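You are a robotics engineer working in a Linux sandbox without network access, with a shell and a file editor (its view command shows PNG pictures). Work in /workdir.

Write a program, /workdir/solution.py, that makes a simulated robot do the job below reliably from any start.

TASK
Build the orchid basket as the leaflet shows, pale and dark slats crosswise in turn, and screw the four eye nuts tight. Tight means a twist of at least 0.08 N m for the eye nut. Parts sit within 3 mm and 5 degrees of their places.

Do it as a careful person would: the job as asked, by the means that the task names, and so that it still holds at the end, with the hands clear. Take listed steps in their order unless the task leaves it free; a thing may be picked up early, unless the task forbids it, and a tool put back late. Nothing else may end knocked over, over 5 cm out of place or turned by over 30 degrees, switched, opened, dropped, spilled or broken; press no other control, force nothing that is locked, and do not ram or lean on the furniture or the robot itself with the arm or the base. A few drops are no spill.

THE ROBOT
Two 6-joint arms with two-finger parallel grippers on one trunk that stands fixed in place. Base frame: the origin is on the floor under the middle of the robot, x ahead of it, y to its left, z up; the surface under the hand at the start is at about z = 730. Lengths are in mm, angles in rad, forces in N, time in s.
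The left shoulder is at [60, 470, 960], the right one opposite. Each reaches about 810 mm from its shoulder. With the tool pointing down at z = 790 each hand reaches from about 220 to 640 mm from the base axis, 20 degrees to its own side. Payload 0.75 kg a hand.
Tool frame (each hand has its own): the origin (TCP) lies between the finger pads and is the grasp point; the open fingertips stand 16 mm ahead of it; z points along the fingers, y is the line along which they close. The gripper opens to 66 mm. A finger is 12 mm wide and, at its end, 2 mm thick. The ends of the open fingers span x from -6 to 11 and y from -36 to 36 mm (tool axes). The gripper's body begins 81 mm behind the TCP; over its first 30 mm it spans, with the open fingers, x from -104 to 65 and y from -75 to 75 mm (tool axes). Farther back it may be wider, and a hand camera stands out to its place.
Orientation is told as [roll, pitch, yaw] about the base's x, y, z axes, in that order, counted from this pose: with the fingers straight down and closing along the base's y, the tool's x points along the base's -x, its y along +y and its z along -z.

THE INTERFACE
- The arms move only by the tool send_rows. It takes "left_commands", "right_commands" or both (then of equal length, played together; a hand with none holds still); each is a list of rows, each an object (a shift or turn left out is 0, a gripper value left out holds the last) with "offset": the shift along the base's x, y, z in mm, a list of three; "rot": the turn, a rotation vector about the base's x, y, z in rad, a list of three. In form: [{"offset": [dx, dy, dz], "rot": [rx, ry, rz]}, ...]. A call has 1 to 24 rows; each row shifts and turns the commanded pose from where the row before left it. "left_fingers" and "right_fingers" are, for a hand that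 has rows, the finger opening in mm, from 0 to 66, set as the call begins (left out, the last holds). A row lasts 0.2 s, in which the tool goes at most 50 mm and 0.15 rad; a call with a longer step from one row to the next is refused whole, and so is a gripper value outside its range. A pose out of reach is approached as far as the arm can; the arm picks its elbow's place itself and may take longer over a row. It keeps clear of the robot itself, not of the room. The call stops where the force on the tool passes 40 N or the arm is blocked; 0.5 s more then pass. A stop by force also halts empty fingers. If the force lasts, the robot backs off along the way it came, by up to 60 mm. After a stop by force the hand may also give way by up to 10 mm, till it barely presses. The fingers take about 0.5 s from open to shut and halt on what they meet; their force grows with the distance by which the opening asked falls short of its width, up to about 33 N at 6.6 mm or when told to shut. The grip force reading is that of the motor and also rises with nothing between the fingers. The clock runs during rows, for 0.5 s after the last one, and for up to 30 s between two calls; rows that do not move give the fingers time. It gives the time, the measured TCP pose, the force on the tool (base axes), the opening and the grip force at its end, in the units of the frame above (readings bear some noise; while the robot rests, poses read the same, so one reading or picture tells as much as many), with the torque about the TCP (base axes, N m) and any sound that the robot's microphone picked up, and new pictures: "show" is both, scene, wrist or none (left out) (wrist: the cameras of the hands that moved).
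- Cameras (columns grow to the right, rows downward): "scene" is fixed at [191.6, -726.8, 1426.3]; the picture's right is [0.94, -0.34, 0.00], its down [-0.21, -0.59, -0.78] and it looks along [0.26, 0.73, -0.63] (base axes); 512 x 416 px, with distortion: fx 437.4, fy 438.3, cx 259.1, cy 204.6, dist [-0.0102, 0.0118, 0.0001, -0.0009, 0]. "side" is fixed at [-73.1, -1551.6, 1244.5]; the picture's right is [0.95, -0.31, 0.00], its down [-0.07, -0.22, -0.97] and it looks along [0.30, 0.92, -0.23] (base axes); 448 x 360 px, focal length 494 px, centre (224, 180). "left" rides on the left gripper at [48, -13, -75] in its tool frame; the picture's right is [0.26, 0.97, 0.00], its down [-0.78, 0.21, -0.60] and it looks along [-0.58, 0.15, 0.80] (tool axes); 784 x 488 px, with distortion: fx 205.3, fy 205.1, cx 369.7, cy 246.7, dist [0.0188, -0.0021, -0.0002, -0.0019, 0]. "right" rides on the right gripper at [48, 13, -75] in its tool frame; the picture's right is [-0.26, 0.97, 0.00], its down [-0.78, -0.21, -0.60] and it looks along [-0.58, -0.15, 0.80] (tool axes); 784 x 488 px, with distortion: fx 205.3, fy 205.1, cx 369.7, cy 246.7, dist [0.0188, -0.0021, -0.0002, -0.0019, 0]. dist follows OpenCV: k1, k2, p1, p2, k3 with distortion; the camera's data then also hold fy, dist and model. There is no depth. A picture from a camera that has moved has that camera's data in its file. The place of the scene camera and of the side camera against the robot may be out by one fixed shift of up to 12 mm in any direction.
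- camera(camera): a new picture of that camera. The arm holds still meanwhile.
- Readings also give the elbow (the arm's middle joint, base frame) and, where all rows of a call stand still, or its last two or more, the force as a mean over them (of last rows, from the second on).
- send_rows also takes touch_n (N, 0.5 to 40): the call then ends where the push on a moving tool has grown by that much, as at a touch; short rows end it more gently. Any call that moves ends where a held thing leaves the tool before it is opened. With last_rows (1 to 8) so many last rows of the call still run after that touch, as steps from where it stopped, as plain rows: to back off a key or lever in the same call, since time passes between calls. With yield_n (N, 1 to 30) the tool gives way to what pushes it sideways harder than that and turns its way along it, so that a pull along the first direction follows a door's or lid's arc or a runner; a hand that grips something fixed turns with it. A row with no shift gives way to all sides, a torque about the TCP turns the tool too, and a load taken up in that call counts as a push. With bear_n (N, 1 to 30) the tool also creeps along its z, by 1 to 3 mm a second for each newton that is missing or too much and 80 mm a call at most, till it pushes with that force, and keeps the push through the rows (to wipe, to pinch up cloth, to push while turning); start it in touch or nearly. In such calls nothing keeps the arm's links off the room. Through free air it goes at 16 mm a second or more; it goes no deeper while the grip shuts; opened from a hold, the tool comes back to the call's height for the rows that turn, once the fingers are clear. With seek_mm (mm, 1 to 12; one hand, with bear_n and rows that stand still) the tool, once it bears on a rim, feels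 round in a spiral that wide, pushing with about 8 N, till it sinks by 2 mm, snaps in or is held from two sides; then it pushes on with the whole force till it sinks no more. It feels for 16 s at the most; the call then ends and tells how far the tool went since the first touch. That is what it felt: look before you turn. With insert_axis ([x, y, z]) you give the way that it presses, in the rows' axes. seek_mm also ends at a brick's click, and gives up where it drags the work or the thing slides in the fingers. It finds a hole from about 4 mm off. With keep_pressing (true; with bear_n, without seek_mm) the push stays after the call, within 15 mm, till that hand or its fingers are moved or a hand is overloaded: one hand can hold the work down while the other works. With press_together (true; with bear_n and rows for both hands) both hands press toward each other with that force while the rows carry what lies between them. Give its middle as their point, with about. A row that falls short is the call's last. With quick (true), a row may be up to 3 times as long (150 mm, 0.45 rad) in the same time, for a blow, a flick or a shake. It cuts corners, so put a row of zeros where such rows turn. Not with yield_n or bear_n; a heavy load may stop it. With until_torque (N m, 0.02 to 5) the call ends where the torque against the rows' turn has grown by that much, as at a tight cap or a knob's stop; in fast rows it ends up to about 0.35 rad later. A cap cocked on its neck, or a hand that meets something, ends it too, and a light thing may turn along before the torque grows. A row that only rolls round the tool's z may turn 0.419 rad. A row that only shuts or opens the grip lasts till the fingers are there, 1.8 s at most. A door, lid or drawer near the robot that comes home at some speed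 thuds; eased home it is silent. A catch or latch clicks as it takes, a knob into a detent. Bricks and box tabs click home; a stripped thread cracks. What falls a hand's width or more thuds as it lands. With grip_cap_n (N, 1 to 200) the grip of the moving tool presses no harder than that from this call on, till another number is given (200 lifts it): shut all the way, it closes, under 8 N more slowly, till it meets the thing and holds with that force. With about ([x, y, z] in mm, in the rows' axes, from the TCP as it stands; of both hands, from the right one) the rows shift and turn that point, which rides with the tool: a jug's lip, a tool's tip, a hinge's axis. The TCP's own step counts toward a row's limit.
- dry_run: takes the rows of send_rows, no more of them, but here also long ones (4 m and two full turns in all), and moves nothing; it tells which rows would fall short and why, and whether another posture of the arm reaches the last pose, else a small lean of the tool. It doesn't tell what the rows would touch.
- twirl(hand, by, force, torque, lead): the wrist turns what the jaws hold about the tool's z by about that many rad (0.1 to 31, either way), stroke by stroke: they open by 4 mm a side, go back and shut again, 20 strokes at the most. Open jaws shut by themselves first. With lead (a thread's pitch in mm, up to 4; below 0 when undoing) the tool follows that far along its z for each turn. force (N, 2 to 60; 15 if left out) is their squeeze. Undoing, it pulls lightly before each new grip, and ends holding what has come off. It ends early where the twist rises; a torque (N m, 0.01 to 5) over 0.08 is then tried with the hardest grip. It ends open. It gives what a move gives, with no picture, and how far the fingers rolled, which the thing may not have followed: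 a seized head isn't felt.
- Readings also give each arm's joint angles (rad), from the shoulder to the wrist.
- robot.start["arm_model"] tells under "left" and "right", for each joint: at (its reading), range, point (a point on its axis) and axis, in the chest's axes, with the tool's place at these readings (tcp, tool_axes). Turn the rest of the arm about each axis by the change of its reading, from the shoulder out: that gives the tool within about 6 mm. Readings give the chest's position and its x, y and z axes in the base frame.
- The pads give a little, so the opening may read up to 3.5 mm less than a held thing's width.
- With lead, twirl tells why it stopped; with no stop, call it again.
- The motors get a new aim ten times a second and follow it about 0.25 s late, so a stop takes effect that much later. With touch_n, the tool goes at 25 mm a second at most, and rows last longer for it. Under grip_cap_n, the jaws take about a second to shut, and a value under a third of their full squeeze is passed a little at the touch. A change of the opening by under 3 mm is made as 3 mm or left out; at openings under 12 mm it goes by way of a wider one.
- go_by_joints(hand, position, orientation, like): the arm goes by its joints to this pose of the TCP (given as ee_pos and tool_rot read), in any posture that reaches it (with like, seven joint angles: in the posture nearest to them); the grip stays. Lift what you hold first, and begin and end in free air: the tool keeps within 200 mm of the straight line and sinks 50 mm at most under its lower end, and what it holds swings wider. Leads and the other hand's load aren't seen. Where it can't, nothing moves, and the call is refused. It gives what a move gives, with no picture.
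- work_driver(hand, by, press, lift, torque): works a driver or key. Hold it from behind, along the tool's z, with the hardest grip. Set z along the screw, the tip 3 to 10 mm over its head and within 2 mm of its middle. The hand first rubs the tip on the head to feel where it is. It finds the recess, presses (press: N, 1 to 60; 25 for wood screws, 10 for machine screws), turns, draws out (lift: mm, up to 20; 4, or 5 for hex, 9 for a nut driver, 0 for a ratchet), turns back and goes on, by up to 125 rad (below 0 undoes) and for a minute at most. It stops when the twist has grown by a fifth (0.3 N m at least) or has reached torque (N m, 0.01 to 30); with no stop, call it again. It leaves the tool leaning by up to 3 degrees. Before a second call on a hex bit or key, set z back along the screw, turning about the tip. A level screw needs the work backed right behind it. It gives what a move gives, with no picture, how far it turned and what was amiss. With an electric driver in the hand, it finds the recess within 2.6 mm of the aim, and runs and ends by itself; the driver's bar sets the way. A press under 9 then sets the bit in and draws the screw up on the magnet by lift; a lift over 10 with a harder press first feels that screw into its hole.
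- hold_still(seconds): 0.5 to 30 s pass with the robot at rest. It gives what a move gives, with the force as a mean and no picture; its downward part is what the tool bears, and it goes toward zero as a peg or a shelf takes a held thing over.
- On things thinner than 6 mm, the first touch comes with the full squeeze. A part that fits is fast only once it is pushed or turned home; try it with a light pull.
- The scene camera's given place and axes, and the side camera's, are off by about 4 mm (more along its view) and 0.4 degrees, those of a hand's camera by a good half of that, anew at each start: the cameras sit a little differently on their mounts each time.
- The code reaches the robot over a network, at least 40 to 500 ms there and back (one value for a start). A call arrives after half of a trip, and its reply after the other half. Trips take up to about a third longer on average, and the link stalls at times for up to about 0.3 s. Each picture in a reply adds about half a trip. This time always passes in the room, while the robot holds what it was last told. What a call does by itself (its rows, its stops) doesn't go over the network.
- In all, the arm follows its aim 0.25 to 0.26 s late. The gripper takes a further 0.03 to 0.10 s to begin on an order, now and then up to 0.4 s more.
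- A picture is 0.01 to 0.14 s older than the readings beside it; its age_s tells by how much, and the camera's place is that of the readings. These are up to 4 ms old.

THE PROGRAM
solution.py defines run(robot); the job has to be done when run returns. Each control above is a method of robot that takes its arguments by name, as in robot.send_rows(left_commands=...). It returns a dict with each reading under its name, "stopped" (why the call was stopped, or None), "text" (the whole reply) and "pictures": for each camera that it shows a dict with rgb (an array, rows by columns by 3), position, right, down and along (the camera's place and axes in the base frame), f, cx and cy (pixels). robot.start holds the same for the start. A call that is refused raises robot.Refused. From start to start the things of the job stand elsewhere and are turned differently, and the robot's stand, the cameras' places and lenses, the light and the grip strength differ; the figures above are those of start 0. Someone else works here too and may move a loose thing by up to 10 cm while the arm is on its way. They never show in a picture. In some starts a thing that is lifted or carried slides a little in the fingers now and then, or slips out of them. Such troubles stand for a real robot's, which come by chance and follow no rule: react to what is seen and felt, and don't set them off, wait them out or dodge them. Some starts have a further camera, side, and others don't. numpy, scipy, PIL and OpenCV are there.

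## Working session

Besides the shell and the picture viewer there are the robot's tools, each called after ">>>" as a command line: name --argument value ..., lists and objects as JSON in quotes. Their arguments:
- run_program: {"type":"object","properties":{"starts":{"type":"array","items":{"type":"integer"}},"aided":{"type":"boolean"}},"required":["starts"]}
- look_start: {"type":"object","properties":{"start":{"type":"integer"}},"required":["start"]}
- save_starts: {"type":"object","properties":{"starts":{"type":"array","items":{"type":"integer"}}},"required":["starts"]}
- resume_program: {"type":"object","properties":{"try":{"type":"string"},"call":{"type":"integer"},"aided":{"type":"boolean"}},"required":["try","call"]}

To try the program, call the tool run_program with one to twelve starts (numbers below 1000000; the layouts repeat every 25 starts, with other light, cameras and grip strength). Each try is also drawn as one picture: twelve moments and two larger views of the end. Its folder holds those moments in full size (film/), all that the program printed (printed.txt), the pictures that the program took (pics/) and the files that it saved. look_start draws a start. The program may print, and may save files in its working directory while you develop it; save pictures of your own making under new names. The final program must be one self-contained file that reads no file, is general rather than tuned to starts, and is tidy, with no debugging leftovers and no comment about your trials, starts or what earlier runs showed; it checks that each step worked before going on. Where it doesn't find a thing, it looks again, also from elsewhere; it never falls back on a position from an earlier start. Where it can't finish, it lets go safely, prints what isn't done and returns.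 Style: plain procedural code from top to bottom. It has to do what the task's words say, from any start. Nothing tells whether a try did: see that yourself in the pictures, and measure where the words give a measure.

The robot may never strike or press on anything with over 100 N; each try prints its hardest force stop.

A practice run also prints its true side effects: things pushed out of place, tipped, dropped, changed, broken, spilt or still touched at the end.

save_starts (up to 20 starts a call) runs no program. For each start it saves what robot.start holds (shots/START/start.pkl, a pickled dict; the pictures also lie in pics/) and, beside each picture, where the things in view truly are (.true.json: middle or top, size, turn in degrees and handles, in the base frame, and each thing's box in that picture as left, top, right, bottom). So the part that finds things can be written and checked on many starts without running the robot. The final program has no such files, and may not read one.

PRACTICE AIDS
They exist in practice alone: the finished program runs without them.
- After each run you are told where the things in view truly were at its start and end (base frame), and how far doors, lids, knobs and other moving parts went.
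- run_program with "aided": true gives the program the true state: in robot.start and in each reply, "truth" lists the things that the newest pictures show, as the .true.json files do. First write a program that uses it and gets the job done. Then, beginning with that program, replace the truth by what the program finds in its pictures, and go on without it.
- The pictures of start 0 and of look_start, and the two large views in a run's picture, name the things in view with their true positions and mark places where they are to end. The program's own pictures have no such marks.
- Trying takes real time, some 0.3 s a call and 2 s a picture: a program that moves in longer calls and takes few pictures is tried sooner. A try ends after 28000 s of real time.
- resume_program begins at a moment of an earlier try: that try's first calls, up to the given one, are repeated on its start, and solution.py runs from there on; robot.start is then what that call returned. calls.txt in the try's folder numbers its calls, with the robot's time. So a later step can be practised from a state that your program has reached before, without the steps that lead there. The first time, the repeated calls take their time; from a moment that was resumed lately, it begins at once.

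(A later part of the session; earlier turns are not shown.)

>>> run_program --starts '[76,88,89,90,91,92,93,94,95,96,97,98]'

```text
start 76: the program ran to its end; ended at 2518 s after 1436 calls; force stops 0; side effects: none; picture: runs/036_start76/film.png
truly, at the start (base frame, mm): basket base middle [540.0, 80.0, 798.0], turned -90.0 degrees; pale slat middle [570.0, 225.0, 746.0], turned 0.0 degrees; pale slat middle [570.0, -153.0, 746.0], turned 0.0 degrees; pale slat middle [570.0, 401.0, 746.0], turned 0.0 degrees; pale slat middle [419.0, 124.0, 746.0], turned -98.0 degrees; dark slat middle [570.0, -65.0, 746.0], turned 0.0 degrees; dark slat middle [570.0, 357.0, 746.0], turned 0.0 degrees; pale slat middle [570.0, -109.0, 746.0], turned 0.0 degrees; pale slat middle [570.0, 445.0, 746.0], turned 0.0 degrees; dark slat middle [349.0, -40.0, 746.0], turned 94.0 degrees; dark slat middle [570.0, 313.0, 746.0], turned 0.0 degrees; pale slat middle [570.0, -241.0, 746.0], turned 0.0 degrees; pale slat middle [570.0, 489.0, 746.0], turned 0.0 degrees; dark slat middle [561.0, 195.0, 746.0], turned 179.0 degrees; dark slat middle [570.0, -329.0, 746.0], turned 0.0 degrees; pale slat middle [570.0, -197.0, 746.0], turned 0.0 degrees
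truly, at the end (base frame, mm): basket base middle [421.0, 413.0, 798.0], turned -95.0 degrees; pale slat middle [427.0, 484.0, 788.0], turned -5.0 degrees; pale slat middle [427.0, 484.0, 816.0], turned 175.0 degrees; pale slat middle [419.0, 389.0, 760.0], turned -5.0 degrees; pale slat middle [422.0, 436.0, 760.0], turned -5.0 degrees; dark slat middle [350.0, 419.0, 830.0], turned -95.0 degrees; dark slat middle [492.0, 406.0, 802.0], turned -95.0 degrees; pale slat middle [414.0, 342.0, 788.0], turned 175.0 degrees; pale slat middle [427.0, 484.0, 760.0], turned -5.0 degrees; dark slat middle [349.0, 420.0, 774.0], turned 85.0 degrees; dark slat middle [492.0, 406.0, 774.0], turned 85.0 degrees; pale slat middle [428.0, 484.0, 844.0], turned -5.0 degrees; pale slat middle [414.0, 341.0, 760.0], turned -5.0 degrees; dark slat middle [349.0, 419.0, 802.0], turned 85.0 degrees; dark slat middle [493.0, 406.0, 830.0], turned -95.0 degrees; pale slat middle [415.0, 341.0, 816.0], turned 175.0 degrees
Done: the basket is built and its four eye nuts are tight.

start 88: the program ran to its end; ended at 2902 s after 1502 calls; force stops 0; side effects: none; picture: runs/036_start88/film.png
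truly, at the start (base frame, mm): basket base middle [490.0, 30.0, 798.0], turned -90.0 degrees; pale slat middle [462.0, 169.0, 746.0], turned 10.0 degrees; pale slat middle [520.0, -203.0, 746.0], turned 0.0 degrees; pale slat middle [520.0, 351.0, 746.0], turned 0.0 degrees; pale slat middle [376.0, 31.0, 746.0], turned 90.0 degrees; dark slat middle [520.0, -115.0, 746.0], turned 0.0 degrees; dark slat middle [520.0, 307.0, 746.0], turned 0.0 degrees; pale slat middle [520.0, -159.0, 746.0], turned 0.0 degrees; pale slat middle [520.0, 395.0, 746.0], turned 0.0 degrees; dark slat middle [313.0, 30.0, 746.0], turned -90.0 degrees; dark slat middle [520.0, 263.0, 746.0], turned 0.0 degrees; pale slat middle [520.0, -291.0, 746.0], turned 0.0 degrees; pale slat middle [520.0, 439.0, 746.0], turned 0.0 degrees; dark slat middle [520.0, 219.0, 746.0], turned 0.0 degrees; dark slat middle [520.0, -379.0, 746.0], turned 0.0 degrees; pale slat middle [520.0, -247.0, 746.0], turned 0.0 degrees
truly, at the end (base frame, mm): basket base middle [360.0, 211.0, 798.0], turned -94.0 degrees; pale slat middle [366.0, 282.0, 760.0], turned -4.0 degrees; pale slat middle [366.0, 283.0, 816.0], turned -4.0 degrees; pale slat middle [362.0, 235.0, 760.0], turned -4.0 degrees; pale slat middle [355.0, 139.0, 788.0], turned 176.0 degrees; dark slat middle [289.0, 217.0, 830.0], turned -94.0 degrees; dark slat middle [432.0, 206.0, 802.0], turned -94.0 degrees; pale slat middle [366.0, 283.0, 788.0], turned -5.0 degrees; pale slat middle [359.0, 187.0, 760.0], turned -4.0 degrees; dark slat middle [289.0, 216.0, 774.0], turned -95.0 degrees; dark slat middle [289.0, 217.0, 802.0], turned -94.0 degrees; pale slat middle [366.0, 283.0, 844.0], turned -4.0 degrees; pale slat middle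 [355.0, 139.0, 760.0], turned -4.0 degrees; dark slat middle [432.0, 205.0, 774.0], turned -94.0 degrees; dark slat middle [432.0, 206.0, 830.0], turned -95.0 degrees; pale slat middle [355.0, 139.0, 816.0], turned -4.0 degrees
Done: the basket is built and its four eye nuts are tight.

start 89: the program ran to its end; ended at 2467 s after 1498 calls; force stops 0; side effects: none; picture: runs/036_start89/film.png
truly, at the start (base frame, mm): basket base middle [440.0, 80.0, 798.0], turned -90.0 degrees; pale slat middle [414.0, 213.0, 746.0], turned -178.0 degrees; pale slat middle [470.0, -153.0, 746.0], turned 0.0 degrees; pale slat middle [470.0, 401.0, 746.0], turned 0.0 degrees; pale slat middle [307.0, 80.0, 746.0], turned -90.0 degrees; dark slat middle [470.0, -65.0, 746.0], turned 0.0 degrees; dark slat middle [470.0, 357.0, 746.0], turned 0.0 degrees; pale slat middle [470.0, -109.0, 746.0], turned 0.0 degrees; pale slat middle [470.0, 445.0, 746.0], turned 0.0 degrees; dark slat middle [263.0, 80.0, 746.0], turned -90.0 degrees; dark slat middle [470.0, 313.0, 746.0], turned 0.0 degrees; pale slat middle [470.0, -241.0, 746.0], turned 0.0 degrees; pale slat middle [470.0, 489.0, 746.0], turned 0.0 degrees; dark slat middle [496.0, 262.0, 746.0], turned 176.0 degrees; dark slat middle [470.0, -329.0, 746.0], turned 0.0 degrees; pale slat middle [470.0, -197.0, 746.0], turned 0.0 degrees
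truly, at the end (base frame, mm): basket base middle [299.0, 298.0, 798.0], turned -114.0 degrees; pale slat middle [269.0, 233.0, 760.0], turned -24.0 degrees; pale slat middle [329.0, 364.0, 816.0], turned -24.0 degrees; pale slat middle [289.0, 277.0, 760.0], turned -24.0 degrees; pale slat middle [309.0, 320.0, 760.0], turned -24.0 degrees; dark slat middle [234.0, 329.0, 830.0], turned -115.0 degrees; dark slat middle [364.0, 268.0, 802.0], turned -114.0 degrees; pale slat middle [269.0, 233.0, 788.0], turned -24.0 degrees; pale slat middle [328.0, 364.0, 760.0], turned -25.0 degrees; dark slat middle [234.0, 329.0, 774.0], turned -114.0 degrees; dark slat middle [234.0, 329.0, 802.0], turned -114.0 degrees; pale slat middle [329.0, 364.0, 844.0], turned -24.0 degrees; pale slat middle [329.0, 364.0, 788.0], turned -25.0 degrees; dark slat middle [364.0, 268.0, 774.0], turned 66.0 degrees; dark slat middle [365.0, 269.0, 830.0], turned -115.0 degrees; pale slat middle [269.0, 233.0, 816.0], turned -24.0 degrees
Done: the basket is built and its four eye nuts are tight.

start 90: the program ran to its end; ended at 2830 s after 1664 calls; force stops 0; side effects: none; picture: runs/036_start90/film.png
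truly, at the start (base frame, mm): basket base middle [543.0, 93.0, 798.0], turned 92.0 degrees; pale slat middle [570.0, 225.0, 746.0], turned 0.0 degrees; pale slat middle [570.0, -153.0, 746.0], turned 0.0 degrees; pale slat middle [481.0, 401.0, 746.0], turned 171.0 degrees; pale slat middle [422.0, 64.0, 746.0], turned -85.0 degrees; dark slat middle [608.0, -109.0, 746.0], turned 6.0 degrees; dark slat middle [570.0, 357.0, 746.0], turned 0.0 degrees; pale slat middle [385.0, -254.0, 746.0], turned 122.0 degrees; pale slat middle [570.0, 445.0, 746.0], turned 0.0 degrees; dark slat middle [348.0, 205.0, 746.0], turned 113.0 degrees; dark slat middle [570.0, 313.0, 746.0], turned 0.0 degrees; pale slat middle [570.0, -241.0, 746.0], turned 0.0 degrees; pale slat middle [570.0, 489.0, 746.0], turned 0.0 degrees; dark slat middle [570.0, 269.0, 746.0], turned 0.0 degrees; dark slat middle [570.0, -329.0, 746.0], turned 0.0 degrees; pale slat middle [570.0, -197.0, 746.0], turned 0.0 degrees
truly, at the end (base frame, mm): basket base middle [432.0, 410.0, 798.0], turned 66.0 degrees; pale slat middle [422.0, 389.0, 760.0], turned -23.0 degrees; pale slat middle [403.0, 345.0, 788.0], turned 156.0 degrees; pale slat middle [461.0, 476.0, 760.0], turned 156.0 degrees; pale slat middle [441.0, 432.0, 760.0], turned -24.0 degrees; dark slat middle [367.0, 439.0, 830.0], turned 66.0 degrees; dark slat middle [498.0, 382.0, 802.0], turned -114.0 degrees; pale slat middle [462.0, 476.0, 844.0], turned 156.0 degrees; pale slat middle [403.0, 344.0, 760.0], turned -24.0 degrees; dark slat middle [366.0, 439.0, 774.0], turned -114.0 degrees; dark slat middle [366.0, 439.0, 802.0], turned -114.0 degrees; pale slat middle [403.0, 345.0, 816.0], turned 156.0 degrees; pale slat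 middle [462.0, 476.0, 788.0], turned -24.0 degrees; dark slat middle [498.0, 381.0, 774.0], turned -114.0 degrees; dark slat middle [499.0, 381.0, 830.0], turned 66.0 degrees; pale slat middle [462.0, 476.0, 816.0], turned 156.0 degrees
Done: the basket is built and its four eye nuts are tight.

start 91: the program ran to its end; ended at 3863 s after 1776 calls; force stops 0; side effects: none; picture: runs/036_start91/film.png
truly, at the start (base frame, mm): basket base middle [490.0, 130.0, 798.0], turned -90.0 degrees; pale slat middle [411.0, 286.0, 746.0], turned 0.0 degrees; pale slat middle [520.0, -103.0, 746.0], turned 0.0 degrees; pale slat middle [520.0, 451.0, 746.0], turned 0.0 degrees; pale slat middle [357.0, 130.0, 746.0], turned -90.0 degrees; dark slat middle [520.0, -15.0, 746.0], turned 0.0 degrees; dark slat middle [520.0, 407.0, 746.0], turned 0.0 degrees; pale slat middle [346.0, -247.0, 746.0], turned 67.0 degrees; pale slat middle [520.0, 495.0, 746.0], turned 0.0 degrees; dark slat middle [313.0, 130.0, 746.0], turned -90.0 degrees; dark slat middle [520.0, 363.0, 746.0], turned 0.0 degrees; pale slat middle [520.0, -191.0, 746.0], turned 0.0 degrees; pale slat middle [520.0, 539.0, 746.0], turned 0.0 degrees; dark slat middle [520.0, 319.0, 746.0], turned 0.0 degrees; dark slat middle [520.0, -279.0, 746.0], turned 0.0 degrees; pale slat middle [520.0, -147.0, 746.0], turned 0.0 degrees
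truly, at the end (base frame, mm): basket base middle [367.0, 211.0, 798.0], turned -102.0 degrees; pale slat middle [362.0, 188.0, 760.0], turned 168.0 degrees; pale slat middle [352.0, 141.0, 788.0], turned -13.0 degrees; pale slat middle [382.0, 282.0, 760.0], turned -12.0 degrees; pale slat middle [372.0, 234.0, 760.0], turned -13.0 degrees; dark slat middle [438.0, 196.0, 802.0], turned -102.0 degrees; dark slat middle [297.0, 227.0, 802.0], turned -102.0 degrees; pale slat middle [353.0, 141.0, 844.0], turned 168.0 degrees; pale slat middle [352.0, 141.0, 760.0], turned -13.0 degrees; dark slat middle [438.0, 196.0, 830.0], turned -103.0 degrees; dark slat middle [438.0, 196.0, 774.0], turned -103.0 degrees; pale slat middle [352.0, 141.0, 816.0], turned 168.0 degrees; pale slat middle [383.0, 281.0, 788.0], turned -12.0 degrees; dark slat middle [297.0, 227.0, 774.0], turned -102.0 degrees; dark slat middle [298.0, 226.0, 830.0], turned 77.0 degrees; pale slat middle [384.0, 281.0, 816.0], turned -12.0 degrees
Not done: 16 of 16 slats in place, 3 of 4 eye nuts tight. Last trouble: the fingers have missed a part.

start 92: the program ran to its end; ended at 2345 s after 1433 calls; force stops 1, the hardest at 42 N; side effects: none; picture: runs/036_start92/film.png
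truly, at the start (base frame, mm): basket base middle [440.0, 30.0, 798.0], turned -90.0 degrees; pale slat middle [470.0, 175.0, 746.0], turned 0.0 degrees; pale slat middle [470.0, -203.0, 746.0], turned 0.0 degrees; pale slat middle [470.0, 351.0, 746.0], turned 0.0 degrees; pale slat middle [314.0, -44.0, 746.0], turned 78.0 degrees; dark slat middle [470.0, -115.0, 746.0], turned 0.0 degrees; dark slat middle [470.0, 307.0, 746.0], turned 0.0 degrees; pale slat middle [470.0, -159.0, 746.0], turned 0.0 degrees; pale slat middle [470.0, 395.0, 746.0], turned 0.0 degrees; dark slat middle [263.0, 30.0, 746.0], turned -90.0 degrees; dark slat middle [470.0, 263.0, 746.0], turned 0.0 degrees; pale slat middle [470.0, -291.0, 746.0], turned 0.0 degrees; pale slat middle [470.0, 439.0, 746.0], turned 0.0 degrees; dark slat middle [470.0, 219.0, 746.0], turned 0.0 degrees; dark slat middle [470.0, -379.0, 746.0], turned 0.0 degrees; pale slat middle [470.0, -247.0, 746.0], turned 0.0 degrees
truly, at the end (base frame, mm): basket base middle [325.0, 281.0, 798.0], turned -92.0 degrees; pale slat middle [324.0, 257.0, 760.0], turned 178.0 degrees; pale slat middle [327.0, 353.0, 816.0], turned -2.0 degrees; pale slat middle [327.0, 353.0, 760.0], turned -2.0 degrees; pale slat middle [326.0, 305.0, 760.0], turned 178.0 degrees; dark slat middle [253.0, 285.0, 830.0], turned -92.0 degrees; dark slat middle [398.0, 279.0, 802.0], turned -92.0 degrees; pale slat middle [322.0, 210.0, 788.0], turned -2.0 degrees; pale slat middle [323.0, 210.0, 760.0], turned -2.0 degrees; dark slat middle [253.0, 284.0, 774.0], turned -92.0 degrees; dark slat middle [253.0, 285.0, 802.0], turned -92.0 degrees; pale slat middle [328.0, 353.0, 844.0], turned -2.0 degrees; pale slat middle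 [328.0, 353.0, 788.0], turned -2.0 degrees; dark slat middle [397.0, 278.0, 774.0], turned -92.0 degrees; dark slat middle [398.0, 278.0, 830.0], turned -92.0 degrees; pale slat middle [323.0, 210.0, 816.0], turned -2.0 degrees
Done: the basket is built and its four eye nuts are tight.

start 93: the program ran to its end; ended at 3145 s after 1820 calls; force stops 0; side effects: none; picture: runs/036_start93/film.png
truly, at the start (base frame, mm): basket base middle [440.0, 80.0, 798.0], turned -90.0 degrees; pale slat middle [470.0, 225.0, 746.0], turned 0.0 degrees; pale slat middle [470.0, -153.0, 746.0], turned 0.0 degrees; pale slat middle [470.0, 401.0, 746.0], turned 0.0 degrees; pale slat middle [307.0, 80.0, 746.0], turned -90.0 degrees; dark slat middle [470.0, -65.0, 746.0], turned 0.0 degrees; dark slat middle [470.0, 357.0, 746.0], turned 0.0 degrees; pale slat middle [470.0, -109.0, 746.0], turned 0.0 degrees; pale slat middle [470.0, 445.0, 746.0], turned 0.0 degrees; dark slat middle [263.0, 80.0, 746.0], turned -90.0 degrees; dark slat middle [470.0, 313.0, 746.0], turned 0.0 degrees; pale slat middle [470.0, -241.0, 746.0], turned 0.0 degrees; pale slat middle [470.0, 489.0, 746.0], turned 0.0 degrees; dark slat middle [470.0, 269.0, 746.0], turned 0.0 degrees; dark slat middle [470.0, -329.0, 746.0], turned 0.0 degrees; pale slat middle [470.0, -197.0, 746.0], turned 0.0 degrees
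truly, at the end (base frame, mm): basket base middle [299.0, 280.0, 798.0], turned -98.0 degrees; pale slat middle [289.0, 208.0, 760.0], turned -8.0 degrees; pale slat middle [310.0, 351.0, 816.0], turned -8.0 degrees; pale slat middle [295.0, 256.0, 760.0], turned -8.0 degrees; pale slat middle [302.0, 303.0, 760.0], turned -8.0 degrees; dark slat middle [228.0, 290.0, 830.0], turned -98.0 degrees; dark slat middle [370.0, 270.0, 802.0], turned -98.0 degrees; pale slat middle [289.0, 208.0, 788.0], turned -8.0 degrees; pale slat middle [309.0, 351.0, 760.0], turned -9.0 degrees; dark slat middle [228.0, 289.0, 774.0], turned -98.0 degrees; dark slat middle [227.0, 290.0, 802.0], turned -98.0 degrees; pale slat middle [309.0, 351.0, 844.0], turned -8.0 degrees; pale slat middle [309.0, 351.0, 788.0], turned -8.0 degrees; dark slat middle [371.0, 270.0, 774.0], turned -98.0 degrees; dark slat middle [371.0, 270.0, 830.0], turned -98.0 degrees; pale slat middle [289.0, 208.0, 816.0], turned -8.0 degrees
Done: the basket is built and its four eye nuts are tight.

start 94: the program ran to its end; ended at 1622 s after 543 calls; force stops 0; side effects: none; picture: runs/036_start94/film.png
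truly, at the start (base frame, mm): basket base middle [490.0, 30.0, 798.0], turned -90.0 degrees; pale slat middle [454.0, 152.0, 746.0], turned -7.0 degrees; pale slat middle [520.0, -203.0, 746.0], turned 0.0 degrees; pale slat middle [520.0, 351.0, 746.0], turned 0.0 degrees; pale slat middle [357.0, 30.0, 746.0], turned -90.0 degrees; dark slat middle [520.0, -115.0, 746.0], turned 0.0 degrees; dark slat middle [520.0, 307.0, 746.0], turned 0.0 degrees; pale slat middle [520.0, -159.0, 746.0], turned 0.0 degrees; pale slat middle [520.0, 395.0, 746.0], turned 0.0 degrees; dark slat middle [313.0, 30.0, 746.0], turned -90.0 degrees; dark slat middle [520.0, 263.0, 746.0], turned 0.0 degrees; pale slat middle [520.0, -291.0, 746.0], turned 0.0 degrees; pale slat middle [520.0, 439.0, 746.0], turned 0.0 degrees; dark slat middle [520.0, 219.0, 746.0], turned 0.0 degrees; dark slat middle [520.0, -379.0, 746.0], turned 0.0 degrees; pale slat middle [520.0, -247.0, 746.0], turned 0.0 degrees
truly, at the end (base frame, mm): basket base middle [385.0, -39.0, 798.0], turned -44.0 degrees; pale slat middle [437.0, -89.0, 777.0], turned 46.0 degrees; pale slat middle [521.0, -203.0, 746.0], turned 0.0 degrees; pale slat middle [403.0, -55.0, 760.0], turned 46.0 degrees; pale slat middle [368.0, -22.0, 760.0], turned 46.0 degrees; dark slat middle [392.0, -292.0, 746.0], turned 89.0 degrees; dark slat middle [568.0, 307.0, 746.0], turned 0.0 degrees; pale slat middle [521.0, -159.0, 746.0], turned 0.0 degrees; pale slat middle [334.0, 11.0, 760.0], turned 46.0 degrees; dark slat middle [335.0, -91.0, 780.0], turned -44.0 degrees; dark slat middle [568.0, 263.0, 746.0], turned 0.0 degrees; pale slat middle [521.0, -291.0, 746.0], turned 0.0 degrees; pale slat middle [520.0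, 439.0, 746.0], turned 0.0 degrees; dark slat middle [547.0, 139.0, 746.0], turned -89.0 degrees; dark slat middle [521.0, -379.0, 746.0], turned 0.0 degrees; pale slat middle [521.0, -247.0, 746.0], turned 0.0 degrees
Not done: 5 of 16 slats in place, 0 of 4 eye nuts tight. Last trouble: the basket is out of reach.

start 95: the program ran to its end; ended at 2391 s after 1486 calls; force stops 0; side effects: none; picture: runs/036_start95/film.png
truly, at the start (base frame, mm): basket base middle [490.0, 30.0, 798.0], turned -90.0 degrees; pale slat middle [520.0, 175.0, 746.0], turned 0.0 degrees; pale slat middle [493.0, -203.0, 746.0], turned -177.0 degrees; pale slat middle [520.0, 351.0, 746.0], turned 0.0 degrees; pale slat middle [357.0, 30.0, 746.0], turned -90.0 degrees; dark slat middle [443.0, -87.0, 746.0], turned -178.0 degrees; dark slat middle [520.0, 307.0, 746.0], turned 0.0 degrees; pale slat middle [520.0, -159.0, 746.0], turned 0.0 degrees; pale slat middle [520.0, 395.0, 746.0], turned 0.0 degrees; dark slat middle [313.0, 30.0, 746.0], turned -90.0 degrees; dark slat middle [520.0, 263.0, 746.0], turned 0.0 degrees; pale slat middle [520.0, -291.0, 746.0], turned 0.0 degrees; pale slat middle [520.0, 439.0, 746.0], turned 0.0 degrees; dark slat middle [609.0, 59.0, 746.0], turned -91.0 degrees; dark slat middle [520.0, -379.0, 746.0], turned 0.0 degrees; pale slat middle [520.0, -247.0, 746.0], turned 0.0 degrees
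truly, at the end (base frame, mm): basket base middle [326.0, 259.0, 798.0], turned -109.0 degrees; pale slat middle [350.0, 327.0, 788.0], turned -19.0 degrees; pale slat middle [350.0, 327.0, 816.0], turned -19.0 degrees; pale slat middle [318.0, 237.0, 760.0], turned -19.0 degrees; pale slat middle [334.0, 281.0, 760.0], turned -19.0 degrees; dark slat middle [259.0, 283.0, 830.0], turned 71.0 degrees; dark slat middle [258.0, 283.0, 802.0], turned -109.0 degrees; pale slat middle [302.0, 191.0, 788.0], turned 161.0 degrees; pale slat middle [350.0, 327.0, 760.0], turned -19.0 degrees; dark slat middle [259.0, 283.0, 774.0], turned -110.0 degrees; dark slat middle [394.0, 235.0, 774.0], turned -110.0 degrees; pale slat middle [351.0, 327.0, 844.0], turned 161.0 degrees; pale slat middle [302.0, 191.0, 760.0], turned -19.0 degrees; dark slat middle [394.0, 235.0, 802.0], turned -109.0 degrees; dark slat middle [394.0, 235.0, 830.0], turned -110.0 degrees; pale slat middle [302.0, 191.0, 816.0], turned 161.0 degrees
Done: the basket is built and its four eye nuts are tight.

start 96: the program ran to its end; ended at 2163 s after 1432 calls; force stops 0; side effects: none; picture: runs/036_start96/film.png
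truly, at the start (base frame, mm): basket base middle [540.0, 30.0, 798.0], turned -90.0 degrees; pale slat middle [525.0, 175.0, 746.0], turned 5.0 degrees; pale slat middle [570.0, -203.0, 746.0], turned 0.0 degrees; pale slat middle [570.0, 351.0, 746.0], turned 0.0 degrees; pale slat middle [407.0, 30.0, 746.0], turned -90.0 degrees; dark slat middle [570.0, -115.0, 746.0], turned 0.0 degrees; dark slat middle [570.0, 307.0, 746.0], turned 0.0 degrees; pale slat middle [570.0, -159.0, 746.0], turned 0.0 degrees; pale slat middle [570.0, 395.0, 746.0], turned 0.0 degrees; dark slat middle [354.0, 183.0, 746.0], turned -89.0 degrees; dark slat middle [597.0, 257.0, 746.0], turned 5.0 degrees; pale slat middle [570.0, -291.0, 746.0], turned 0.0 degrees; pale slat middle [570.0, 439.0, 746.0], turned 0.0 degrees; dark slat middle [570.0, 219.0, 746.0], turned 0.0 degrees; dark slat middle [570.0, -379.0, 746.0], turned 0.0 degrees; pale slat middle [570.0, -247.0, 746.0], turned 0.0 degrees
truly, at the end (base frame, mm): basket base middle [399.0, 358.0, 798.0], turned -111.0 degrees; pale slat middle [390.0, 336.0, 760.0], turned -21.0 degrees; pale slat middle [425.0, 424.0, 816.0], turned 159.0 degrees; pale slat middle [424.0, 425.0, 760.0], turned -21.0 degrees; pale slat middle [407.0, 380.0, 760.0], turned -21.0 degrees; dark slat middle [332.0, 383.0, 830.0], turned 69.0 degrees; dark slat middle [466.0, 332.0, 802.0], turned -111.0 degrees; pale slat middle [373.0, 291.0, 788.0], turned 159.0 degrees; pale slat middle [372.0, 291.0, 760.0], turned -21.0 degrees; dark slat middle [332.0, 384.0, 774.0], turned -111.0 degrees; dark slat middle [466.0, 332.0, 774.0], turned -111.0 degrees; pale slat middle [425.0, 424.0, 844.0], turned -21.0 degrees; pale slat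 middle [425.0, 425.0, 788.0], turned -21.0 degrees; dark slat middle [331.0, 383.0, 802.0], turned -111.0 degrees; dark slat middle [466.0, 332.0, 830.0], turned 69.0 degrees; pale slat middle [373.0, 290.0, 816.0], turned 159.0 degrees
Done: the basket is built and its four eye nuts are tight.

start 97: the program ran to its end; ended at 3050 s after 1628 calls; force stops 0; side effects: none; picture: runs/036_start97/film.png
truly, at the start (base frame, mm): basket base middle [540.0, 80.0, 798.0], turned -90.0 degrees; pale slat middle [570.0, 225.0, 746.0], turned 0.0 degrees; pale slat middle [570.0, -153.0, 746.0], turned 0.0 degrees; pale slat middle [570.0, 401.0, 746.0], turned 0.0 degrees; pale slat middle [407.0, 80.0, 746.0], turned -90.0 degrees; dark slat middle [462.0, -60.0, 746.0], turned 10.0 degrees; dark slat middle [570.0, 357.0, 746.0], turned 0.0 degrees; pale slat middle [570.0, -109.0, 746.0], turned 0.0 degrees; pale slat middle [570.0, 445.0, 746.0], turned 0.0 degrees; dark slat middle [363.0, 80.0, 746.0], turned -90.0 degrees; dark slat middle [570.0, 313.0, 746.0], turned 0.0 degrees; pale slat middle [570.0, -241.0, 746.0], turned 0.0 degrees; pale slat middle [570.0, 489.0, 746.0], turned 0.0 degrees; dark slat middle [570.0, 269.0, 746.0], turned 0.0 degrees; dark slat middle [570.0, -329.0, 746.0], turned 0.0 degrees; pale slat middle [570.0, -197.0, 746.0], turned 0.0 degrees
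truly, at the end (base frame, mm): basket base middle [402.0, 386.0, 798.0], turned -114.0 degrees; pale slat middle [393.0, 364.0, 760.0], turned -23.0 degrees; pale slat middle [431.0, 452.0, 816.0], turned 156.0 degrees; pale slat middle [431.0, 452.0, 760.0], turned -23.0 degrees; pale slat middle [411.0, 408.0, 760.0], turned -24.0 degrees; dark slat middle [336.0, 415.0, 830.0], turned 67.0 degrees; dark slat middle [468.0, 357.0, 802.0], turned -114.0 degrees; pale slat middle [373.0, 320.0, 788.0], turned 156.0 degrees; pale slat middle [373.0, 320.0, 760.0], turned -23.0 degrees; dark slat middle [336.0, 415.0, 774.0], turned -114.0 degrees; dark slat middle [337.0, 415.0, 802.0], turned 66.0 degrees; pale slat middle [430.0, 453.0, 844.0], turned -24.0 degrees; pale slat middle [431.0, 452.0, 788.0], turned -24.0 degrees; dark slat middle [468.0, 357.0, 774.0], turned -113.0 degrees; dark slat middle [468.0, 357.0, 830.0], turned 66.0 degrees; pale slat middle [374.0, 320.0, 816.0], turned 156.0 degrees
Done: the basket is built and its four eye nuts are tight.

start 98: the program ran to its end; ended at 2518 s after 1579 calls; force stops 0; side effects: none; picture: runs/036_start98/film.png
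truly, at the start (base frame, mm): basket base middle [490.0, 30.0, 798.0], turned -90.0 degrees; pale slat middle [520.0, 175.0, 746.0], turned 0.0 degrees; pale slat middle [520.0, -203.0, 746.0], turned 0.0 degrees; pale slat middle [520.0, 351.0, 746.0], turned 0.0 degrees; pale slat middle [384.0, -18.0, 746.0], turned -87.0 degrees; dark slat middle [520.0, -115.0, 746.0], turned 0.0 degrees; dark slat middle [520.0, 307.0, 746.0], turned 0.0 degrees; pale slat middle [520.0, -159.0, 746.0], turned 0.0 degrees; pale slat middle [545.0, 391.0, 746.0], turned 7.0 degrees; dark slat middle [313.0, 30.0, 746.0], turned -90.0 degrees; dark slat middle [520.0, 263.0, 746.0], turned 0.0 degrees; pale slat middle [520.0, -291.0, 746.0], turned 0.0 degrees; pale slat middle [478.0, 439.0, 746.0], turned 1.0 degrees; dark slat middle [520.0, 219.0, 746.0], turned 0.0 degrees; dark slat middle [520.0, -379.0, 746.0], turned 0.0 degrees; pale slat middle [387.0, -348.0, 746.0], turned 96.0 degrees
truly, at the end (base frame, mm): basket base middle [351.0, 362.0, 798.0], turned -100.0 degrees; pale slat middle [346.0, 338.0, 760.0], turned -10.0 degrees; pale slat middle [363.0, 434.0, 816.0], turned -10.0 degrees; pale slat middle [363.0, 433.0, 760.0], turned -10.0 degrees; pale slat middle [355.0, 386.0, 760.0], turned -10.0 degrees; dark slat middle [280.0, 375.0, 830.0], turned -99.0 degrees; dark slat middle [422.0, 350.0, 802.0], turned -100.0 degrees; pale slat middle [338.0, 291.0, 788.0], turned -10.0 degrees; pale slat middle [338.0, 291.0, 760.0], turned -9.0 degrees; dark slat middle [279.0, 375.0, 774.0], turned -100.0 degrees; dark slat middle [280.0, 375.0, 802.0], turned 81.0 degrees; pale slat middle [339.0, 292.0, 816.0], turned 170.0 degrees; pale slat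 middle [363.0, 433.0, 788.0], turned -10.0 degrees; dark slat middle [422.0, 351.0, 774.0], turned -100.0 degrees; dark slat middle [422.0, 350.0, 830.0], turned 80.0 degrees; pale slat middle [339.0, 292.0, 844.0], turned 170.0 degrees
Done: the basket is built and its four eye nuts are tight.
```

```bash
cd /workdir; grep -v '  go \|^\[v\|settle\|  fits' runs/036_start94/log.txt | grep -n 'TROUBLE\|STOP\|== slat\|^site\|^basket\|MISS\|wide\|SOUND' | head -70 | cut -c1-170
```

```text
11:basket [492.34  29.02 739.03] [ 0. -0.  1.] 0.9672466734902764
33:site [370.91 227.52] 4
86:== slat 0
98:== slat 1
110:== slat 2
123:== slat 3
136:== slat 4
149:== slat 5
158:TROUBLE a slat is not in its seat 239 
159:basket [367.91 223.93 738.94] [-0.  0.  1.] 0.7289215686274509
185:TROUBLE something has been moved 275 
196:basket [389.04 -40.78 738.75] [-0. -0.  1.] 0.8527791687531296
231:TROUBLE the basket is out of reach 348 
232:basket [387.6  -39.53 738.85] [-0. -0.  1.] 0.7033516758379189
249:TROUBLE the basket is out of reach 373 
250:basket [387.6  -39.55 739.35] [ 0. -0.  1.] 0.6787286063569682
267:TROUBLE the basket is out of reach 393 
268:basket [387.7  -39.39 739.11] [ 0. -0.  1.] 0.6836185819070905
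285:TROUBLE the basket is out of reach 413 
294:basket [386.98 -40.05 739.04] [ 0. -0.  1.] 0.6374080882352942
295:TROUBLE the base is not to be seen 435 
296:basket [386.96 -40.   738.99] [-0. -0.  1.] 0.6474094452086199
297:TROUBLE the base is not to be seen 457 
298:basket [387.17 -39.79 738.42] [-0. -0.  1.] 0.6981782373215165
315:TROUBLE the basket is out of reach 479 
316:basket [387.06 -39.93 738.63] [-0. -0.  1.] 0.7044690052859203
333:TROUBLE the basket is out of reach 501 
334:basket [386.97 -40.21 738.94] [ 0. -0.  1.] 0.6981040350024307
351:TROUBLE the basket is out of reach 521 
352:basket [387.07 -40.07 739.25] [ 0. -0.  1.] 0.6877739892839747
369:TROUBLE the basket is out of reach 541 
```

```bash
cd /workdir; grep -n 'TROUBLE\|STOP\|== start nut\|== tighten\|^site\|^basket\|MISS\|SOUND\|^nut \[' runs/036_start91/log.txt | head -90 | cut -c1-170
```

```text
43:basket [486.29 131.88 738.47] [ 0. -0.  1.] 0.9633401221995926
61:nut [377.35 406.07 748.79] [ 0.63  0.74 -0.24] 0.77 0.49411008
62:nut [354.24 359.41 749.1 ] [ 0.16  0.96 -0.24] 0.74 0.48488685
63:nut [307.39 -93.28 748.82] [-0.96 -0.17 -0.24] 0.85 0.4709806
64:nut [330.98 -33.28 749.32] [-0.84 -0.49 -0.23] 0.9 0.47029582
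65:site [363.36 206.91] 3
104:STOP 46 stopped in row 5 (left hand): the held thing left the tool; the commanded pose is now the measured one
105:TROUBLE a move was stopped 46 
138:basket [486.   131.89 738.53] [-0. -0.  1.] 0.9716386554621849
156:nut [376.76 406.63 748.97] [ 0.64  0.73 -0.24] 0.71 0.49481225
157:nut [307.06 -93.67 748.89] [-0.96 -0.15 -0.24] 0.86 0.48802593
158:nut [355.26 359.3  748.97] [ 0.14  0.96 -0.24] 0.79 0.48321044
159:nut [330.32 -32.47 749.48] [-0.83 -0.5  -0.23] 0.87 0.47551605
160:site [363.36 206.91] 2
366:STOP 219 stopped in row 5 (left hand): the held thing left the tool; the commanded pose is now the measured one
367:TROUBLE a move was stopped 219 
400:basket [363.31 203.87 738.73] [-0.  0.  1.] 0.8705882352941177
414:nut [376.74 406.51 748.9 ] [ 0.64  0.73 -0.24] 0.74 0.50055826
415:nut [307.22 -93.87 748.81] [-0.96 -0.15 -0.24] 0.86 0.48769593
416:nut [355.18 359.15 748.8 ] [ 0.14  0.96 -0.24] 0.8 0.4873199
417:nut [330.42 -32.54 749.4 ] [-0.83 -0.5  -0.23] 0.87 0.47694865
804:STOP 534 stopped in row 8 (right hand): the held thing left the tool; the commanded pose is now the measured one
805:TROUBLE a move was stopped 534 
838:basket [364.17 201.75 738.4 ] [-0.  0.  1.] 0.8040462427745665
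845:nut [376.35 406.79 749.01] [ 0.66  0.71 -0.24] 0.82 0.4984908
846:nut [306.96 -93.95 748.79] [-0.96 -0.15 -0.24] 0.87 0.4801285
847:nut [354.95 359.2  748.94] [ 0.15  0.96 -0.23] 0.9 0.47767898
848:nut [330.47 -32.86 749.31] [-0.83 -0.5  -0.23] 0.88 0.47539777
904:basket [364.18 201.69 738.38] [-0.  0.  1.] 0.8010262257696693
910:nut [376.5  406.87 749.16] [ 0.66  0.71 -0.24] 0.83 0.50513095
911:nut [354.96 359.27 749.02] [ 0.15  0.96 -0.24] 0.88 0.48684627
912:nut [307.07 -93.92 748.92] [-0.96 -0.15 -0.24] 0.86 0.47663048
913:nut [330.39 -32.86 749.36] [-0.83 -0.5  -0.23] 0.88 0.46966752
927:STOP 606 stopped in row 4 (left hand): the held thing left the tool; the commanded pose is now the measured one
928:TROUBLE a move was stopped 606 
962:basket [364.21 202.03 738.5 ] [-0.01  0.    1.  ] 0.8334280841387152
968:nut [376.52 406.8  749.35] [ 0.66  0.71 -0.23] 0.83 0.5021006
969:nut [306.75 -94.03 748.26] [-0.96 -0.15 -0.24] 0.84 0.47122782
970:nut [330.26 -32.74 748.99] [-0.83 -0.5  -0.23] 0.87 0.4690032
971:nut [355.18 359.19 749.3 ] [ 0.16  0.96 -0.24] 0.9 0.46309048
1204:== start nut 3
1219:== tighten 3
1409:== start nut 1
1426:== tighten 1
1633:== start nut 2
1649:== tighten 2
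1802:TROUBLE the fingers have missed a part 1358 
1835:basket [363.23 211.66 737.96] [-0.  0.  1.] 0.8202846975088968
1837:nut [ 297.63 -105.01  748.6 ] [-0.82 -0.52 -0.26] 0.74 0.4745713
1848:TROUBLE the fingers have missed a part 1393 
1881:basket [363.38 211.82 738.16] [-0.  0.  1.] 0.7155797101449275
1883:nut [ 293.61 -100.54  748.29] [-0.92 -0.31 -0.25] 0.7 0.46561646
1897:TROUBLE the fingers have missed a part 1431 
1930:basket [363.12 211.94 738.34] [-0.  0.  1.] 0.7451205510907003
1932:nut [ 283.4  -107.43  747.66] [-0.93 -0.27 -0.24] 0.71 0.45838663
1942:TROUBLE the fingers have missed a part 1464 
1975:basket [363.45 211.61 737.81] [-0.  0.  1.] 0.7856025039123631
1977:nut [ 284.32 -107.39  748.46] [-0.93 -0.24 -0.26] 0.76 0.4733909
1988:TROUBLE the fingers have missed a part 1497 
2021:basket [363.53 211.53 737.8 ] [-0.  0.  1.] 0.7829497907949791
2023:nut [ 273.11 -108.08  747.07] [-0.93 -0.29 -0.24] 0.66 0.4309223
2041:TROUBLE the fingers have missed a part 1532 
2082:basket [363.83 211.22 737.86] [-0.  0.  1.] 0.808235294117647
2084:nut [ 272.65 -107.76  746.72] [-0.93 -0.28 -0.24] 0.65 0.44276264
2101:TROUBLE the fingers have missed a part 1568 
2134:basket [363.92 211.28 737.81] [-0.  0.  1.] 0.7939964685108888
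2136:nut [ 272.66 -107.9   746.71] [-0.93 -0.27 -0.24] 0.64 0.44192788
2157:TROUBLE the fingers have missed a part 1608 
2190:basket [363.95 211.49 738.06] [-0.  0.  1.] 0.7431137724550898
2192:nut [ 270.75 -107.05  747.52] [-0.86 -0.45 -0.23] 0.55 0.43329427
2213:TROUBLE the fingers have missed a part 1649 
2246:basket [363.89 211.55 737.98] [-0.  0.  1.] 0.7331730769230769
2248:nut [ 270.75 -109.39  747.95] [-0.88 -0.41 -0.23] 0.54 0.4359565
2269:TROUBLE the fingers have missed a part 1690 
2302:basket [364.01 211.23 737.84] [-0.  0.  1.] 0.7862714508580343
2304:nut [ 273.48 -112.    747.09] [-0.96 -0.17 -0.24] 0.67 0.43472266
2325:TROUBLE the fingers have missed a part 1730 
2358:basket [364.04 211.09 737.87] [-0.  0.  1.] 0.7825857519788918
2360:nut [ 273.11 -117.99  747.07] [-0.97  0.   -0.24] 0.67 0.43352613
2381:TROUBLE the fingers have missed a part 1770 
```

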